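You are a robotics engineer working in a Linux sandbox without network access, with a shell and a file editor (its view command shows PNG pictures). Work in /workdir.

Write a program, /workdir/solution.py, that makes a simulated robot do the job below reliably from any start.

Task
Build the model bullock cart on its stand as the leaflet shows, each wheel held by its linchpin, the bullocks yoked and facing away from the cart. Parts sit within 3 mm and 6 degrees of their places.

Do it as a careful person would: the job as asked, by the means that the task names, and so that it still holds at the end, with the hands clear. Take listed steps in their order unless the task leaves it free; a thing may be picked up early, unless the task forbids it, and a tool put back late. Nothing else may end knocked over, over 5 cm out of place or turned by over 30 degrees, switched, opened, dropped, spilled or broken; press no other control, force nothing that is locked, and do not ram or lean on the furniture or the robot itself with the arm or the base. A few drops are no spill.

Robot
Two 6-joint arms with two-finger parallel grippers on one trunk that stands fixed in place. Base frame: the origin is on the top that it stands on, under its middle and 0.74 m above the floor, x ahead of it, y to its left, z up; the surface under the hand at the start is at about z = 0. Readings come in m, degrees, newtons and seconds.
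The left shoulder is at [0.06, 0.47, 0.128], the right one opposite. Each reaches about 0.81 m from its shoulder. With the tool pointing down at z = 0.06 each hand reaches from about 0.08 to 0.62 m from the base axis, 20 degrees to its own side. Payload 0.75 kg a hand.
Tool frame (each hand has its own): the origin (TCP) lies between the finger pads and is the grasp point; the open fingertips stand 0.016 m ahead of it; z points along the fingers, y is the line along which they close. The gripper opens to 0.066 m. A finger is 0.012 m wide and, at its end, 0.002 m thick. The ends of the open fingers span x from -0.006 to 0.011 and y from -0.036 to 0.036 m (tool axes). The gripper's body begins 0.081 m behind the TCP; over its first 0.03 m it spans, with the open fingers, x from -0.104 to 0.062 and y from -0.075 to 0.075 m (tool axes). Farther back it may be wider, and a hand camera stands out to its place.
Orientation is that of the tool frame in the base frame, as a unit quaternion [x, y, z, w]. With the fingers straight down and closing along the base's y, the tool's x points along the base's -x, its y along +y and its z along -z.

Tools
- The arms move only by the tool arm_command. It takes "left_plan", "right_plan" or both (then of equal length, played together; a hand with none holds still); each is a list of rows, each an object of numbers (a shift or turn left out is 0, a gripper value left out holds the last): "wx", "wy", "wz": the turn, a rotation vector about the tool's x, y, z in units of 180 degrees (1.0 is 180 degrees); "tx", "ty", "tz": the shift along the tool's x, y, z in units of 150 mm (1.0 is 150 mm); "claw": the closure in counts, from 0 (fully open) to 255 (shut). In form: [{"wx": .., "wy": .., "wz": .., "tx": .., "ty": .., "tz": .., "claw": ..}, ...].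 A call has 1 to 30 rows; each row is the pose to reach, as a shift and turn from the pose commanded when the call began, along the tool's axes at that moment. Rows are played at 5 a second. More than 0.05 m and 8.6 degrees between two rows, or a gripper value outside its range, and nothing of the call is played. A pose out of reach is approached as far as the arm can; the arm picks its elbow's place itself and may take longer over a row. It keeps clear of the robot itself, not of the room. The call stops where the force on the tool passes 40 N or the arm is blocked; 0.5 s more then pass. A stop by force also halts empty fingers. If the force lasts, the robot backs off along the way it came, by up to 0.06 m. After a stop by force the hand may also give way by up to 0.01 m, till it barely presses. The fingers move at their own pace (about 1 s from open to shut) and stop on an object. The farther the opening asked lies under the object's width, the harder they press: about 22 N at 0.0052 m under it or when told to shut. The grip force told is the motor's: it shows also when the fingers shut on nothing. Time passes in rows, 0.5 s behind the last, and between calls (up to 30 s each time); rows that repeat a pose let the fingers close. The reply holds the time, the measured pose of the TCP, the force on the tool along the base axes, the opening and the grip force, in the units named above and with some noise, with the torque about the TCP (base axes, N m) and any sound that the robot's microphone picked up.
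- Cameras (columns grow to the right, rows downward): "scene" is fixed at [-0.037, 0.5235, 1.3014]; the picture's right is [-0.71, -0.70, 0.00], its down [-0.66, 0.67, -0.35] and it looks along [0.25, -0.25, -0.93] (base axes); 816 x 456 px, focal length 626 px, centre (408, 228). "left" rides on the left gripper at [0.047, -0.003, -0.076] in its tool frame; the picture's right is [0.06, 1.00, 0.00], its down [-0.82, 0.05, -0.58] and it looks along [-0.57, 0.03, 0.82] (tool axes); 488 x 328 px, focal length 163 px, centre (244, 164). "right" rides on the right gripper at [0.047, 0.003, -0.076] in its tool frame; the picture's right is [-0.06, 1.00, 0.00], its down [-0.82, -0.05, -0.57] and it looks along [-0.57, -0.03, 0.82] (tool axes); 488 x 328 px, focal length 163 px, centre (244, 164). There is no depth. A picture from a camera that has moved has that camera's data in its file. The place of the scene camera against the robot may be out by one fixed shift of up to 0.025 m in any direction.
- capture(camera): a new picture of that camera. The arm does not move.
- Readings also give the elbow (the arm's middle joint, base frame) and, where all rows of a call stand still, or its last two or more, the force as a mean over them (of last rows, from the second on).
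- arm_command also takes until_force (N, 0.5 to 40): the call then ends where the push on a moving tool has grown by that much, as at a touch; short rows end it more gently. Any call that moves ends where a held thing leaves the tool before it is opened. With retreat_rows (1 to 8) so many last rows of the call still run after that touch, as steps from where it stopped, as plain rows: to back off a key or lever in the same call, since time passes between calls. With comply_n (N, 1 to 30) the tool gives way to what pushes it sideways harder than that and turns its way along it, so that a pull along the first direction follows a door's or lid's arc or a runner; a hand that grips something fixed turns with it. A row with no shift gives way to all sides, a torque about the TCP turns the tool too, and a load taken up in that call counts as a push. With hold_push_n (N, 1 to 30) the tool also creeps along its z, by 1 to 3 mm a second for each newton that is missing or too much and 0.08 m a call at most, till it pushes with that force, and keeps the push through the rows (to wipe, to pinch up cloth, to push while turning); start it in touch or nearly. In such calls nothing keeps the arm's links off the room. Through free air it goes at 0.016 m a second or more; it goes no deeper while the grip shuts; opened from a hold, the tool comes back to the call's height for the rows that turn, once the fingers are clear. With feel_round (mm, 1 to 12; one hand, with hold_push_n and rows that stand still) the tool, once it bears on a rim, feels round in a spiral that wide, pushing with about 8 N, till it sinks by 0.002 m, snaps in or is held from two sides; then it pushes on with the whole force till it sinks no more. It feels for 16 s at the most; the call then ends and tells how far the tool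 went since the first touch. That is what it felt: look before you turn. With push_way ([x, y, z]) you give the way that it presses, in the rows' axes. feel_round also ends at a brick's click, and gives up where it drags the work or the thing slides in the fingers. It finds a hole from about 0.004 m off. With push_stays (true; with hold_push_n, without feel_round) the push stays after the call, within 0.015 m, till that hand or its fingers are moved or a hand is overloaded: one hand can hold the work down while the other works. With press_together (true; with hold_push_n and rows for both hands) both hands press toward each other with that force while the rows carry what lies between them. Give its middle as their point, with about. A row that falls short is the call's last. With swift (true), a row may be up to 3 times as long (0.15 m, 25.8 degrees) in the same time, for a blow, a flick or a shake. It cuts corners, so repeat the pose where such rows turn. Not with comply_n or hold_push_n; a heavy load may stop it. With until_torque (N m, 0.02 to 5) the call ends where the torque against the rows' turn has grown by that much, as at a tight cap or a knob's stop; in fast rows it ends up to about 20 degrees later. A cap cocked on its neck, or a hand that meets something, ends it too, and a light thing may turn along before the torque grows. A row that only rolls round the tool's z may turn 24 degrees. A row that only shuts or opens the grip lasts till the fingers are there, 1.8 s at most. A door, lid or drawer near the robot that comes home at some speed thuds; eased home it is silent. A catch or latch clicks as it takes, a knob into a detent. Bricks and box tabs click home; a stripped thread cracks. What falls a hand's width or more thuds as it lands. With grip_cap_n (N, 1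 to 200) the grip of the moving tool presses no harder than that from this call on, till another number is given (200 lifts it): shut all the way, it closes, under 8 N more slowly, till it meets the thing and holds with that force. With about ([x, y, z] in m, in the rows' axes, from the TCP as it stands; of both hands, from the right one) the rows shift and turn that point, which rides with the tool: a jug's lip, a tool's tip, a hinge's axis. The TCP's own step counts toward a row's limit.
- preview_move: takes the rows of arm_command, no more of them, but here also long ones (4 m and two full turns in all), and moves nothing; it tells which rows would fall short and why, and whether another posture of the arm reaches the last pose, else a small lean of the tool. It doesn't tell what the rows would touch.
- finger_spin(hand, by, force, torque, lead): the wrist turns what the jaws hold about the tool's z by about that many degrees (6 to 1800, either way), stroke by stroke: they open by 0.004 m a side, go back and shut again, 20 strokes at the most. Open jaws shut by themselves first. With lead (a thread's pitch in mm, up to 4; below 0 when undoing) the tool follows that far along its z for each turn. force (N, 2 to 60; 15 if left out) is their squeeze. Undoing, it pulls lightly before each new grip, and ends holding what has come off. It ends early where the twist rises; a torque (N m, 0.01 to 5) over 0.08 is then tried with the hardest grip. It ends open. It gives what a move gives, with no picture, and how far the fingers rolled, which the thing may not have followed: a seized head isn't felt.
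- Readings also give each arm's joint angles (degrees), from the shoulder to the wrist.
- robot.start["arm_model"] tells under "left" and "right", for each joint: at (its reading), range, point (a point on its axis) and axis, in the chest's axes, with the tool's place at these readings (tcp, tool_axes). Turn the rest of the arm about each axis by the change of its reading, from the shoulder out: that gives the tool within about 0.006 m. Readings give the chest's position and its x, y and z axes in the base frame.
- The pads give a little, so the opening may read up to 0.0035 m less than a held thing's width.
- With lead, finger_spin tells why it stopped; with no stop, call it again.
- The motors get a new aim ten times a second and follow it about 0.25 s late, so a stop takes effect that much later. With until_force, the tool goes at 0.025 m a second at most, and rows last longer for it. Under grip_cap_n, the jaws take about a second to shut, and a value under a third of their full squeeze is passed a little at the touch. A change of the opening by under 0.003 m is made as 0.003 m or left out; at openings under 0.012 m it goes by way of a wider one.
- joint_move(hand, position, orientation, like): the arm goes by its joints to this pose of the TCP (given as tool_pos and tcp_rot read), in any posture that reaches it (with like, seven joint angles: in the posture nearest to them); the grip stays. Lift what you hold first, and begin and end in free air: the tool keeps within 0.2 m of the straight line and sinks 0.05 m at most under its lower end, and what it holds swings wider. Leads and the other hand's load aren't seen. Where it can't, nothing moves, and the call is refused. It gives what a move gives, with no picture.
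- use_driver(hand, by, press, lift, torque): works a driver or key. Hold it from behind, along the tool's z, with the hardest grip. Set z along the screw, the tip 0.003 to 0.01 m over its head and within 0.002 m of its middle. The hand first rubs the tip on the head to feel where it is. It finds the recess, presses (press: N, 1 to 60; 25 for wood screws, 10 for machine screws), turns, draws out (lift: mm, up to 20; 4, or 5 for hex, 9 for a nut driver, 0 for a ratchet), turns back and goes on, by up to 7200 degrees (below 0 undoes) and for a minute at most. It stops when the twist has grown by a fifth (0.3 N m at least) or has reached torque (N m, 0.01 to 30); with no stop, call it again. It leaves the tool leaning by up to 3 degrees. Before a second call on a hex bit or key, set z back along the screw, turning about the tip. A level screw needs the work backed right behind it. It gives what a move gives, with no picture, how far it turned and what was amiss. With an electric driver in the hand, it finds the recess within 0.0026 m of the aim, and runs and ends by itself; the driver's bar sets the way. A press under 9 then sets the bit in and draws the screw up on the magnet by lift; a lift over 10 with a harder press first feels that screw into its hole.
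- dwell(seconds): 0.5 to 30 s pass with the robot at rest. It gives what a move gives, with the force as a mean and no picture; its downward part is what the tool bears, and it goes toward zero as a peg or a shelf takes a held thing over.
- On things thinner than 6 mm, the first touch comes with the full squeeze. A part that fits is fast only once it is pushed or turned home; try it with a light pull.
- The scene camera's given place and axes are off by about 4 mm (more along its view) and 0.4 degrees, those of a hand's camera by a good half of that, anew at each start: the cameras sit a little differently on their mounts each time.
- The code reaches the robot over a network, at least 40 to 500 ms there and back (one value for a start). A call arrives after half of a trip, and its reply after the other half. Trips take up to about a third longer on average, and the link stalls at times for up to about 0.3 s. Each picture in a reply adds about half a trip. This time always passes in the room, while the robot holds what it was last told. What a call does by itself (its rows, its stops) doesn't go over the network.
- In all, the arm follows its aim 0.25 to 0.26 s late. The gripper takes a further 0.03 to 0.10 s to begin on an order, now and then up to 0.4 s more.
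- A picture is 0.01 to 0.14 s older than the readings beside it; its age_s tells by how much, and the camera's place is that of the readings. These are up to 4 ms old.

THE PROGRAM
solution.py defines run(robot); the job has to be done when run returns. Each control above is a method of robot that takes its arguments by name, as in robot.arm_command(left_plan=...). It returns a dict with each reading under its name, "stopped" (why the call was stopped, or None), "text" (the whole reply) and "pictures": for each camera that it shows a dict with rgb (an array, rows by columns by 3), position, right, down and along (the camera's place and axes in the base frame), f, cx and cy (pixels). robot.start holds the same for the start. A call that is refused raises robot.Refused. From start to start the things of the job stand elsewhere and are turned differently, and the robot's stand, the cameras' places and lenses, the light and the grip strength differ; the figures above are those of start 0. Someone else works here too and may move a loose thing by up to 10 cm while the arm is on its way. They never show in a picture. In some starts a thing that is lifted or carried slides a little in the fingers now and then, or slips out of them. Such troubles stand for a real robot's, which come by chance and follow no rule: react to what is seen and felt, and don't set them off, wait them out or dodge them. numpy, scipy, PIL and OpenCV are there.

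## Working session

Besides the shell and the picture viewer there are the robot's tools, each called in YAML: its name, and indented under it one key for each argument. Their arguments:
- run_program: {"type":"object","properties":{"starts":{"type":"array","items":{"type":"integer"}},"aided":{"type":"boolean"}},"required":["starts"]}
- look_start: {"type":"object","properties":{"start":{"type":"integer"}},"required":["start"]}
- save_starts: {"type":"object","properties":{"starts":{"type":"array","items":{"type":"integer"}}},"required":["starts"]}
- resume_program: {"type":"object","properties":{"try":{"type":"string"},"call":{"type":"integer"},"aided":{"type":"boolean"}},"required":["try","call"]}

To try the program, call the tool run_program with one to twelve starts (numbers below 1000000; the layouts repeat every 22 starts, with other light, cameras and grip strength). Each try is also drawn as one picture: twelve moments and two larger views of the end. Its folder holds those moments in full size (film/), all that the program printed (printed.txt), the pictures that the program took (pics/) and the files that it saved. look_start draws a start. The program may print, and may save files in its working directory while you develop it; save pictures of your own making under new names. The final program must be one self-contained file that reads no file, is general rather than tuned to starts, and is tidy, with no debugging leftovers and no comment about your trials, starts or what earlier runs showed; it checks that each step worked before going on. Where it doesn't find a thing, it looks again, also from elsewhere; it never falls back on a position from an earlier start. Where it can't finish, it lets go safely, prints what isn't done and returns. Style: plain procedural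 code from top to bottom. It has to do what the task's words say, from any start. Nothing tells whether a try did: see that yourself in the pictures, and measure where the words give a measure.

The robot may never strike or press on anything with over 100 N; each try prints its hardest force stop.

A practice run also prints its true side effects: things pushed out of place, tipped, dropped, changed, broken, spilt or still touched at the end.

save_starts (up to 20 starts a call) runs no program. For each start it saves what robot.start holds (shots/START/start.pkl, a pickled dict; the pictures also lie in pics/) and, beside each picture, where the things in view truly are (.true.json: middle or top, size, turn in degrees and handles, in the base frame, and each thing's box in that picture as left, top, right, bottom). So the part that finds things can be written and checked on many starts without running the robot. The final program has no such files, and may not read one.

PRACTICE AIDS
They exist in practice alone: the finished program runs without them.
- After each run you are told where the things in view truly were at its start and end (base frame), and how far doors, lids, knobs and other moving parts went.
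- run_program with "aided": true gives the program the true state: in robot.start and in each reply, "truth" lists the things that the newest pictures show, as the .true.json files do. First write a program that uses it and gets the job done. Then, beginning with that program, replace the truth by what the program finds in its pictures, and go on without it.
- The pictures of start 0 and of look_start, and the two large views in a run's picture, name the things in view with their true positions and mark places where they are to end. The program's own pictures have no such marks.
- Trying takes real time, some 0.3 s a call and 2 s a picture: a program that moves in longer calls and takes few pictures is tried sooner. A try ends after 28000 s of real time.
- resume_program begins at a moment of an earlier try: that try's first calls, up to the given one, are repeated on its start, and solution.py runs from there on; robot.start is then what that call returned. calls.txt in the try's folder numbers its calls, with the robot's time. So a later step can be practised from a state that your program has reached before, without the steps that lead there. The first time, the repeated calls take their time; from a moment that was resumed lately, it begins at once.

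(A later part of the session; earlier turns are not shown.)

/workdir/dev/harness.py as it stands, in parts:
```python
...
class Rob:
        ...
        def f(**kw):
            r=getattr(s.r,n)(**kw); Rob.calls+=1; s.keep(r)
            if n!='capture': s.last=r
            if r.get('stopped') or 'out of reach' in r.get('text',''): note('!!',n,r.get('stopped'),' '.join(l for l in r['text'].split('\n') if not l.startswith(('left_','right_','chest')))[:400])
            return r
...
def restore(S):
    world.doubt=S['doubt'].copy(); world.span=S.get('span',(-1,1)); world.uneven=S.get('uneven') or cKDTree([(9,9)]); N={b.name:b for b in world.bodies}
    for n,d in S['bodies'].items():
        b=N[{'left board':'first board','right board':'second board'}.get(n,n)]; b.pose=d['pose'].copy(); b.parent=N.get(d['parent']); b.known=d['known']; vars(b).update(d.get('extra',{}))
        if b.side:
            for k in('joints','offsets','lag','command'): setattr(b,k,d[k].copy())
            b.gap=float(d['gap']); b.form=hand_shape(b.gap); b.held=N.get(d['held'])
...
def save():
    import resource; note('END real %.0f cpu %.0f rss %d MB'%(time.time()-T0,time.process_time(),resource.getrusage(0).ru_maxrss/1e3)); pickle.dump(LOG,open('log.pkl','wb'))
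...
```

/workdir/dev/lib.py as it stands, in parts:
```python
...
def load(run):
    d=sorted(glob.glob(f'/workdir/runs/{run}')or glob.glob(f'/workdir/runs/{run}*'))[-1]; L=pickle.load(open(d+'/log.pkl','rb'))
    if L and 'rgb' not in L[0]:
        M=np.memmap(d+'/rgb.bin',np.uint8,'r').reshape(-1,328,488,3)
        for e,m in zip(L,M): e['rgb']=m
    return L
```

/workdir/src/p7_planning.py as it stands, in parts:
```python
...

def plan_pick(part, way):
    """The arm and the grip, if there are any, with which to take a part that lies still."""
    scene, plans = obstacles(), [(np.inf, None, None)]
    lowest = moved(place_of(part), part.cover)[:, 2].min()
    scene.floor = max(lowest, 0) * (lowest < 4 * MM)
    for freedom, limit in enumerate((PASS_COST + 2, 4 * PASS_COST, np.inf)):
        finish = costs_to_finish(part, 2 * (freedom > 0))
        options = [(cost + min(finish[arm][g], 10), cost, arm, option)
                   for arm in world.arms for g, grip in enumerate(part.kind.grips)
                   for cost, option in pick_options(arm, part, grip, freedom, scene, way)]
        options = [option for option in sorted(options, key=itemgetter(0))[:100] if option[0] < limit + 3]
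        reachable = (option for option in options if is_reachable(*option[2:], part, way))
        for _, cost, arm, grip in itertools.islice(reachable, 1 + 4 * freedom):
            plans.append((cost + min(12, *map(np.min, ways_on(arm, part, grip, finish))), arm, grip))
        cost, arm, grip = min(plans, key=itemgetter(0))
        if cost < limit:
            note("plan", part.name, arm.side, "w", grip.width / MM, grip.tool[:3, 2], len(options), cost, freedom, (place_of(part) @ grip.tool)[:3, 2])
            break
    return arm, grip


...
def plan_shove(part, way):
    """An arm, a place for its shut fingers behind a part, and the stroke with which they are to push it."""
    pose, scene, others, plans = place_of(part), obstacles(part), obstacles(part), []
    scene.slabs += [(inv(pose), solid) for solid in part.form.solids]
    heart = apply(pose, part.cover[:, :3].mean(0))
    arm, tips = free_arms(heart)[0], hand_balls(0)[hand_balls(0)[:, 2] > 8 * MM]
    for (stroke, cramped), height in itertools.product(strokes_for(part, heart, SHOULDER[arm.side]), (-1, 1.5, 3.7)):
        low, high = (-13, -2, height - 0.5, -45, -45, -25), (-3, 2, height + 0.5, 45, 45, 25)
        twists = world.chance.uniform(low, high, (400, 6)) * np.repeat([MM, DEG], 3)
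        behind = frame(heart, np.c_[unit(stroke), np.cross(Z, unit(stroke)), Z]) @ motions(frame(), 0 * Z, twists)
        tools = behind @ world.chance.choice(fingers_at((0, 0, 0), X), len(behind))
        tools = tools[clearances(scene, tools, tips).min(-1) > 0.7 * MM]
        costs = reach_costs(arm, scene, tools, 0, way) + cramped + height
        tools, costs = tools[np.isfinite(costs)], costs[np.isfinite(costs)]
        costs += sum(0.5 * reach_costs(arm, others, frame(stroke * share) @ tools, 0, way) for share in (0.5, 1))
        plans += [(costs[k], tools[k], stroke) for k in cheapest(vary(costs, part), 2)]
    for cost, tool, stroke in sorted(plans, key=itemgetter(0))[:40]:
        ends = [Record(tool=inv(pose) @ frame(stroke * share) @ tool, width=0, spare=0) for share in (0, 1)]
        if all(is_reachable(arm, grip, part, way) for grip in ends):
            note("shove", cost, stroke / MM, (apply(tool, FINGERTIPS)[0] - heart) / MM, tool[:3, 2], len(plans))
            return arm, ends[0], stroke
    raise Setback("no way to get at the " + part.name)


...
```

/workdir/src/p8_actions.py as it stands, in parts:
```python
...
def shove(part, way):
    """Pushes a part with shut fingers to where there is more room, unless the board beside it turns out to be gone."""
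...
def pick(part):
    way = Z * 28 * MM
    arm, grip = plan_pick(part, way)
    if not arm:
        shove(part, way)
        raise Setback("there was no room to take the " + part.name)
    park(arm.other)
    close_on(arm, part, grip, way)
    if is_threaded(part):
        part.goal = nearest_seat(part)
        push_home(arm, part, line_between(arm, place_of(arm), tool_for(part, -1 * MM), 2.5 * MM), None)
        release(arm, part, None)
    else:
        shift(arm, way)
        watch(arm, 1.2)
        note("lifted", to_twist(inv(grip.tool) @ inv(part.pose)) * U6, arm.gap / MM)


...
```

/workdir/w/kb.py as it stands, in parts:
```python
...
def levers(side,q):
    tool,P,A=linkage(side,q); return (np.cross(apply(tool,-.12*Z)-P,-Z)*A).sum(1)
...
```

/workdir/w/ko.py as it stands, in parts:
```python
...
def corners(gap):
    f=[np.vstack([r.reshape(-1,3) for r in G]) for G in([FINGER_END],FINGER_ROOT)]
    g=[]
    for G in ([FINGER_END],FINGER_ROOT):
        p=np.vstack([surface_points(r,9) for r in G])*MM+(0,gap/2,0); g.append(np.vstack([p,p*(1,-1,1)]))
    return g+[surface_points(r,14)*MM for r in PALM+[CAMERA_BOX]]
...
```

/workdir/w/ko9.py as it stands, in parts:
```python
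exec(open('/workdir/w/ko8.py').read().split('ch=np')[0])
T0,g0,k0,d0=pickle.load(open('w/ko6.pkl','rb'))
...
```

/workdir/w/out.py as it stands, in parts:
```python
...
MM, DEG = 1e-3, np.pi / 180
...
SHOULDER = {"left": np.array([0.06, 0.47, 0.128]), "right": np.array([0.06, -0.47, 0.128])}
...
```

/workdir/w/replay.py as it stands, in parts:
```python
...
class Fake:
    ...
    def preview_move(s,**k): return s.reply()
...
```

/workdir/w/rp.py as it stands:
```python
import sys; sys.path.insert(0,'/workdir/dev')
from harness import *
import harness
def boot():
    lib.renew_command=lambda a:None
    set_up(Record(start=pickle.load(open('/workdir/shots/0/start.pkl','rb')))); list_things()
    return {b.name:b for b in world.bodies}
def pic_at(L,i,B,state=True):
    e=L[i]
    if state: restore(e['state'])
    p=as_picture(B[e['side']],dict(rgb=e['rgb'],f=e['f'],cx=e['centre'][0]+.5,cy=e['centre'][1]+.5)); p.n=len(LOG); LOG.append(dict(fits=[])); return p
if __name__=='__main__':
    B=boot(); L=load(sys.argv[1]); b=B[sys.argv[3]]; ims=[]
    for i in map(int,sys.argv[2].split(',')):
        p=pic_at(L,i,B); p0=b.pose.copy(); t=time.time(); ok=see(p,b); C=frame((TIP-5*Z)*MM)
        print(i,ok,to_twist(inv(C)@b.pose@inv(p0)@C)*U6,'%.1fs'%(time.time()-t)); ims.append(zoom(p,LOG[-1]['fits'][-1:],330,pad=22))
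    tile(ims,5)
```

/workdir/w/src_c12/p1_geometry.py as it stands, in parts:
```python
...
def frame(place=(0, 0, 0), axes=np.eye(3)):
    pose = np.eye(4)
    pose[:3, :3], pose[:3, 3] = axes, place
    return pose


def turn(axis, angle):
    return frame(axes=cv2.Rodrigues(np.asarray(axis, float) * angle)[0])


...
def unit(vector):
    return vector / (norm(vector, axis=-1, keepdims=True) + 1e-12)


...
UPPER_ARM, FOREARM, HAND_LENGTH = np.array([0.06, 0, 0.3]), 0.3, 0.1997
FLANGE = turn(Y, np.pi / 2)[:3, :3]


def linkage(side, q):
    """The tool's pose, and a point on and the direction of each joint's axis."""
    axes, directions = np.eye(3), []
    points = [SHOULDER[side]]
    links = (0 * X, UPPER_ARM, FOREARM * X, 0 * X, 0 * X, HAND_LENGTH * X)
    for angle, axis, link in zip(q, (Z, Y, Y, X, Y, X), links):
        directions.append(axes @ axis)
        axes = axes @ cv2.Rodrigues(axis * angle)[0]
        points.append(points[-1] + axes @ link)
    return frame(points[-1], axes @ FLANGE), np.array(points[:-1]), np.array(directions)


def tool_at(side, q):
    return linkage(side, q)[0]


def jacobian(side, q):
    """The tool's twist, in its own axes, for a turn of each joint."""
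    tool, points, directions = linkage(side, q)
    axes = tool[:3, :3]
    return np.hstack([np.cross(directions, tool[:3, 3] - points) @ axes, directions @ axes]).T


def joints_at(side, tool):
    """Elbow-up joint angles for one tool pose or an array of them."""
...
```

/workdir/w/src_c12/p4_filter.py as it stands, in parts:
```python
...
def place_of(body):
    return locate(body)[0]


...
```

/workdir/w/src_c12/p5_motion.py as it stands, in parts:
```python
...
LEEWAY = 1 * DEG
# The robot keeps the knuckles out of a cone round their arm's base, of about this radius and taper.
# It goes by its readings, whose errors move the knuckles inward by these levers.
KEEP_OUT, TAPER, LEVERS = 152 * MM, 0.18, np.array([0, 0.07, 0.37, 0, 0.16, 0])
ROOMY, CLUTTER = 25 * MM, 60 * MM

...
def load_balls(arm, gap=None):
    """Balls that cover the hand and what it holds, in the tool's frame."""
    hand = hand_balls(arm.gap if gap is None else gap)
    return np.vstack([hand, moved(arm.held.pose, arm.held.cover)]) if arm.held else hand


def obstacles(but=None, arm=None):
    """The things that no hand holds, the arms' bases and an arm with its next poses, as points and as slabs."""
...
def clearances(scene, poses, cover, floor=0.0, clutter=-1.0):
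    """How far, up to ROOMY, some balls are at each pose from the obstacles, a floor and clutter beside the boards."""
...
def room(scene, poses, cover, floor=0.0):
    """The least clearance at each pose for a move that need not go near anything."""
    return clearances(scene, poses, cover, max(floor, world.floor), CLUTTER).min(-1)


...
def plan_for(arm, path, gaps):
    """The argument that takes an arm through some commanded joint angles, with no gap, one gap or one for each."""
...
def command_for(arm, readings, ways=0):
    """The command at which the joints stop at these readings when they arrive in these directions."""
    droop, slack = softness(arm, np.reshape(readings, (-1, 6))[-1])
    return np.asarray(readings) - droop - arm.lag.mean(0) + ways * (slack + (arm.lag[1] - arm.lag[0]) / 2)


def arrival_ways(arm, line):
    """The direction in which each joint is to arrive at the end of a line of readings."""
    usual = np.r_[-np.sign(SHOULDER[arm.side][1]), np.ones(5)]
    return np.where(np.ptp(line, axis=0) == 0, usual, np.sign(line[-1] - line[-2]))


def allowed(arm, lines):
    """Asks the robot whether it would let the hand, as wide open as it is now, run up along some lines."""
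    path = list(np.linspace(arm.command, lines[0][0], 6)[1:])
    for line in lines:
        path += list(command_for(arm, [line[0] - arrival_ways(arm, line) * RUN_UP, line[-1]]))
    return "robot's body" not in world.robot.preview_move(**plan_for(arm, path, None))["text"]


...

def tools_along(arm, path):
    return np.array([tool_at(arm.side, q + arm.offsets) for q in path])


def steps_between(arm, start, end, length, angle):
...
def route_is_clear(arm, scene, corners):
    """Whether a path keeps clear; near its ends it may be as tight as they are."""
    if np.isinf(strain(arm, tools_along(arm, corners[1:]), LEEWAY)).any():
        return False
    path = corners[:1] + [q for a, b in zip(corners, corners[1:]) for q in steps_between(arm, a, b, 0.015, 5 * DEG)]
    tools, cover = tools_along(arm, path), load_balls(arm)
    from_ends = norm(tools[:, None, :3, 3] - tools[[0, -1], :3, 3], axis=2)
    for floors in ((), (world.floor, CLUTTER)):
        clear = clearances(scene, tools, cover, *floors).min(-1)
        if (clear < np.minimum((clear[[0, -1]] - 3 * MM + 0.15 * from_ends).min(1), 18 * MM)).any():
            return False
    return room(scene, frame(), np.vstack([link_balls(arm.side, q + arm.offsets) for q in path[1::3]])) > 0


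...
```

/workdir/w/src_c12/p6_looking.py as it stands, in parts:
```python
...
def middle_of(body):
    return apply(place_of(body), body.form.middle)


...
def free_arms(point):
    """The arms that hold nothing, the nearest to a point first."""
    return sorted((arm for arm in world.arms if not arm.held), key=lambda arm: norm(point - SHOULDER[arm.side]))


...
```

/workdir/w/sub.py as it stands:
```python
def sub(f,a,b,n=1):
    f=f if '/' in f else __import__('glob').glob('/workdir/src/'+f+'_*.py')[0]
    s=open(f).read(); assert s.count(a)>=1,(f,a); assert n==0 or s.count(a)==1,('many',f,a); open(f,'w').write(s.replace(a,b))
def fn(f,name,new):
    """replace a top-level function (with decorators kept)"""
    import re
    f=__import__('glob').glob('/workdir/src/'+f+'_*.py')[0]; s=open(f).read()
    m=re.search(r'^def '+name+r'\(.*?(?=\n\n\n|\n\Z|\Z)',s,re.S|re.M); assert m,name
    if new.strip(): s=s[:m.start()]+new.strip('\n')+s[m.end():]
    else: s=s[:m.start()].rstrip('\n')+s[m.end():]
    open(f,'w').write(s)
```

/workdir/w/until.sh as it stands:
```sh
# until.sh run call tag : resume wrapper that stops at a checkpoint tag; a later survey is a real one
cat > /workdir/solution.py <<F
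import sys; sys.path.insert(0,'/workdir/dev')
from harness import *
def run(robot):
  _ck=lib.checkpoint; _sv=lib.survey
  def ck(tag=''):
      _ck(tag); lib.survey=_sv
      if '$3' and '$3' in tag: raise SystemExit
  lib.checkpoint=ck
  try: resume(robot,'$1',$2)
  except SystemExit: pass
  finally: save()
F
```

```bash
cd /workdir; export OMP_NUM_THREADS=1; cat > w/e1.py <<'E'
import sys; sys.path.insert(0,'/workdir/w')
from sub import *
sub('p1','''FLANGE = turn(Y, np.pi / 2)[:3, :3]
''','''AXES, LINKS = (Z, Y, Y, X, Y, X), (0 * X, UPPER_ARM, FOREARM * X, 0 * X, 0 * X, HAND_LENGTH * X)
FLANGE = turn(Y, np.pi / 2)[:3, :3]
''')
sub('p1','''    links = (0 * X, UPPER_ARM, FOREARM * X, 0 * X, 0 * X, HAND_LENGTH * X)
    for angle, axis, link in zip(q, (Z, Y, Y, X, Y, X), links):''','''    for angle, axis, link in zip(q, AXES, LINKS):''')
sub('p1','''def jacobian(side, q):''','''def tools_at(side, q):
    """The tool's poses for an array of joint angles."""
    poses = frame(SHOULDER[side])
    for angles, axis, link in zip(np.transpose(q)[..., None, None], AXES, LINKS):
        cross = np.pad(np.cross(np.eye(3), axis), (0, 1))
        poses = poses @ (np.eye(4) + np.sin(angles) * cross + (1 - np.cos(angles)) * (cross @ cross)) @ frame(link)
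    return poses @ frame(axes=FLANGE)


def jacobian(side, q):''')
sub('p5','''# The robot keeps the knuckles out of a cone round their arm's base, of about this radius and taper.
# It goes by its readings, whose errors move the knuckles inward by these levers.
KEEP_OUT, TAPER, LEVERS = 152 * MM, 0.18, np.array([0, 0.07, 0.37, 0, 0.16, 0])
''','''# By its readings, the robot keeps these balls (x, y, z, radius) on a finger off two points beside the shoulder.
KEEP_OUT = np.array([(-17.4, 16.5, -43.5, 85.4), (19.5, 18.1, -42.6, 83.3), (2.5, 0, 3.1, 86.8)]) * MM
BASE_POINTS = np.array([(34.5, 22.9 * s, -68) for s in SIDES]) * MM
''')
fn('p5','strain','''
def spare_at_base(arm, readings, gap):
    """For each set of joint readings, how much closer the robot would let the fingers come to the arm's base."""
    tools, finger = tools_at(arm.side, readings), KEEP_OUT + (0, gap / 2, 0, 0)
    both = np.vstack([finger, finger * (1, -1, 1, 1)])
    points = both[:, :3] @ tools[:, :3, :3].swapaxes(1, 2) + tools[:, None, :3, 3] - SHOULDER[arm.side]
    return (norm(points[:, :, None] - BASE_POINTS, axis=3) - both[:, 3:]).min((1, 2))


def strain(arm, tools, leeway=0.0, gap=20 * MM):
    """A cost for each tool pose that grows near the arm's limits and is infinite beyond them."""
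    q = joints_at(arm.side, tools) - arm.offsets
    spare, at_base = np.minimum(q - LIMITS[arm.side][0], LIMITS[arm.side][1] - q), spare_at_base(arm, q, gap)
    cost = 0.6 * np.exp(-np.maximum(spare, 0) / (8 * DEG)).sum(-1) + 0.15 * q[:, 3] ** 2
    cost += 2 * np.logaddexp(0, (4 * MM - at_base) / (2.5 * MM))
    return np.where((spare < -leeway).any(-1) | (at_base < -3 * MM), np.inf, cost)
''')
fn('p5','tools_along','''
def tools_along(arm, path):
    return tools_at(arm.side, path + arm.offsets)
''')
sub('p5','''tools_along(arm, corners[1:]), LEEWAY)).any():''','''tools_along(arm, corners[1:]), LEEWAY, arm.gap)).any():''')
sub('p5','''    tools, cover = tools_along(arm, path), load_balls(arm)
''','''    tools, cover, at_base = tools_along(arm, path), load_balls(arm), spare_at_base(arm, path, arm.gap)
    if at_base.min() < min(at_base[0], at_base[-1], 7 * MM) - 1 * MM:
        return False
''')
sub('p5','''    return "robot's body" not in world.robot.preview_move(**plan_for(arm, path, None))["text"]''','''    return "robot's body" not in world.robot.preview_move(**plan_for(arm, path + path[-2::-1], None))["text"]''')
sub('p7','''def plan_pick(part, way):''','''def way_to(part):
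    """The way by which a hand is to leave a part: up, and near an arm's base also as far outward as there is room."""
    middle = middle_of(part)
    outward = (middle - SHOULDER[free_arms(middle)[0].side]) * (1, 1, 0)
    for slope in (0.55, 0.4, 0.25)[:3 * (norm(outward) < 0.15)]:
        way = 28 * MM * (Z + slope * unit(outward))
        poses = np.array([frame(way * share) @ place_of(part) for share in np.linspace(0.1, 1, 10)])
        if clearances(obstacles(part), poses, part.cover, -1).min() > 0.5 * MM:
            return way
    return 28 * MM * Z


def plan_pick(part, way):''')
sub('p8','''    way = Z * 28 * MM
    arm, grip = plan_pick(part, way)''','''    way = way_to(part)
    arm, grip = plan_pick(part, way)''')
sub('p7','(-13, -2, height - 0.5, -45, -45, -25), (-3, 2, height + 0.5, 45, 45, 25)','(-13, -4, height - 0.5, -45, -45, -25), (-3, 4, height + 0.5, 45, 45, 25)')
E
python3 w/e1.py; grep -n "strain(" src/*.py | grep -v "^src/p5" | cut -c1-150; cat > w/g1.py <<'E'
# offline: options for gutter pins
import sys; sys.path.insert(0,'/workdir/w')
from rp import *
B=boot()
def allowed_(arm,lines):
    path=[]
    for line in lines: path+=list(command_for(arm,[line[0]-arrival_ways(arm,line)*RUN_UP,line[-1]]))
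    s=spare_at_base(arm,np.array(path),arm.gap)/MM; LOGS.append((round(arm.gap/MM),*s.round().astype(int).tolist()[:3])); return s.min()>0
def sg(arm,g,*a): arm.gap=g
lib.allowed=allowed_; lib.set_gap=sg
if __name__=='__main__':
  q=np.random.default_rng(0).normal(size=(3,6)); print(abs(tools_at('left',q)-[tool_at('left',x) for x in q]).max(),tools_at('left',q[:0]).shape)
  for run,cp in (('097_start87',680),('097_start49',149),('097_start48',149)):
    import glob; cps=sorted(int(f.split('cp')[-1][:-4]) for f in glob.glob(f'runs/{run}/cp*.pkl')); cp=min(cps,key=lambda c:abs(c-cp))
    restore(pickle.load(open(f'runs/{run}/cp{cp}.pkl','rb')))
    for n in ('left linchpin','right linchpin'):
        b=B[n]; w=way_to(b); print(run,n,middle_of(b)/MM,place_of(b)[:3,2],'way',w/MM)
        if b.done or norm(middle_of(b)[:2]-(.06,.47))>.15: continue
        for w in (w,Z*.028):
            LOGS=[]; t=time.time(); a,g=plan_pick(b,w); print('%.0fs'%(time.time()-t),len(LOGS),LOGS[:6])
            if not a:
                LOGS=[]
                try: plan_shove(b,w)
                except Setback as e: print(e)
                print(len(LOGS),LOGS[:6])
E
python3 w/g1.py
```

```text
src/p6_looking.py:150:    costs = strain(arm, tools) + 0.25 * abs(joints_at(arm.side, tools) - arm.joints).max(1)
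src/p7_planning.py:165:    rough = np.maximum(strain(arm, tools, 0, gap), strain(arm, frame(1.4 * way) @ tools, 0, gap)) + 1 + tools[:, 2, 2]
src/p7_planning.py:346:    costs = strain(giver, gives) + strain(giver.other, takes) - facing + 0.5 * (gives[:, 2, 2] + takes[:, 2, 2])
src/p8_actions.py:166:    costs = strain(arm, tools) + 0.4 * abs(joints_at(arm.side, tools) - joints_at(arm.side, seated)).max(1)
src/p8y_stuck.py:122:        return tools[strain(arm, tools).argmin()]
5.551115123125783e-17 (0, 4, 4)
097_start87 left linchpin [168.66 527.62   6.34] [-0.21  0.98 -0.02] way [13.61  7.21 28.  ]
[0] plan left linchpin left w 37.00 [ 0.44 -0.9   0.04] 17 13.88 2 [-0.43 -0.07 -0.9 ]
17s 17 [(44, 18, 2, 13), (44, 17, 0, 12), (44, 18, 0, 12), (44, 18, -1, 12), (44, 15, -1, 10), (44, 15, -1, 9)]
2s 0 []
[0] shove -18.98 [ 0. 50.  0.] [ 3.83 -5.96  3.32] [-0.59 -0.07 -0.8 ] 8
2 [(0, 6, 6, 6), (0, 35, 35, 35)]
097_start87 right linchpin [202.11 473.93   7.21] [-0.24 -0.97  0.  ] way [15.39  0.43 28.  ]
3s 0 []
[0] shove -21.91 [  8.   -13.86   0.  ] [-9.6   9.16  1.59] [-0.32  0.1  -0.94] 42
2 [(0, 33, 6, 27), (0, 43, 14, 37)]
[0] plan right linchpin left w 37.00 [-0.21 -0.98  0.01] 6 13.50 2 [-0.21  0.04 -0.98]
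4s 6 [(44, 16, 4, 16), (44, 14, 2, 14), (44, 14, 4, 15), (44, 14, -1, 14), (44, 12, -2, 13), (44, 13, -2, 13)]
097_start49 left linchpin [185.24 414.55   4.38] [0.64 0.77 0.02] way [14.08 -6.23 28.  ]
[0] plan left linchpin left w 37.00 [ 0.33 -0.94  0.01] 7 13.19 2 [-0.23  0.23 -0.94]
7s 7 [(44, 26, 8, 20), (44, 28, 10, 22), (44, 27, 4, 21), (44, 27, 7, 21), (44, 30, 12, 24), (44, 29, 3, 23)]
[0] plan left linchpin left w 11.50 [ 0.11 -0.85 -0.51] 8 15.03 2 [-0.4  -0.31 -0.86]
7s 8 [(18, 8, 0, 8), (44, 8, 6, 9), (44, 8, 5, 8), (44, 9, 10, 10), (44, 9, 7, 10), (44, 7, 9, 8)]
097_start49 right linchpin [260.16 534.44   4.23] [-0.99  0.17  0.01] way [ 0.  0. 28.]
097_start48 left linchpin [181.55 493.42   6.68] [ 0.09  1.   -0.02] way [15.12  2.91 28.  ]
[0] plan left linchpin left w 37.00 [ 0.28 -0.96  0.06] 16 12.13 2 [-0.27  0.07 -0.96]
8s 9 [(44, 37, 5, 32), (44, 39, 11, 34), (44, 36, 3, 31), (44, 36, 3, 30), (44, 37, 8, 32), (44, 40, 6, 34)]
[0] plan left linchpin left w 37.00 [ 0.32 -0.95  0.01] 20 11.59 2 [-0.32  0.02 -0.95]
8s 9 [(44, 20, 9, 21), (44, 19, 9, 20), (44, 21, 9, 22), (44, 21, 13, 22), (44, 19, 4, 18), (44, 21, 7, 21)]
097_start48 right linchpin [281.24 598.64   6.25] [ 0.56 -0.83 -0.  ] way [ 0.  0. 28.]
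```

```bash
cd /workdir; export OMP_NUM_THREADS=1; cat > w/e1.py <<'E'
import sys; sys.path.insert(0,'/workdir/w')
from sub import *
fn('p7','way_to','''
def ways_out(part):
    """Ways by which a hand may leave a part: up, and near an arm's base rather as far outward as there is room."""
    middle, up = middle_of(part), 28 * MM * Z
    outward = (middle - SHOULDER[free_arms(middle)[0].side]) * (1, 1, 0)
    for slope in (0.55, 0.4, 0.25)[:3 * (norm(outward) < 0.15)]:
        way = up + slope * norm(up) * unit(outward)
        poses = np.array([frame(way * share) @ place_of(part) for share in np.linspace(0.1, 1, 10)])
        if clearances(obstacles(part), poses, part.cover, -1).min() > 1 * MM:
            return [way, up]
    return [up]
''')
sub('p8','''    way = way_to(part)
    arm, grip = plan_pick(part, way)
    if not arm:
        shove(part, way)
        raise''','''    ways = ways_out(part)
    for way in ways:
        arm, grip = plan_pick(part, way)
        if arm:
            break
    else:
        shove(part, ways[part.tries % len(ways)])
        raise''')
E
python3 w/e1.py; cat > w/full.sh <<'E'
cat > /workdir/solution.py <<F
import sys; sys.path.insert(0,'/workdir/dev')
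from harness import *
def run(robot):
  _ck=lib.checkpoint
  def ck(tag=''):
      _ck(tag)
      if Rob.calls>${1:-2200}: print('DEV CAP'); raise SystemExit
  lib.checkpoint=ck
  try: lib.run(Rob(robot))
  except SystemExit: pass
  finally: save()
F
E
sh w/full.sh; python3 w/build.py w/out.py; python3 -m pyflakes w/out.py 2>&1 | head; awk 'length>120' w/out.py | head
```

```text
unused []
plan_shove unused {'cost'}
2511 lines
python3.13: No module named pyflakes
```

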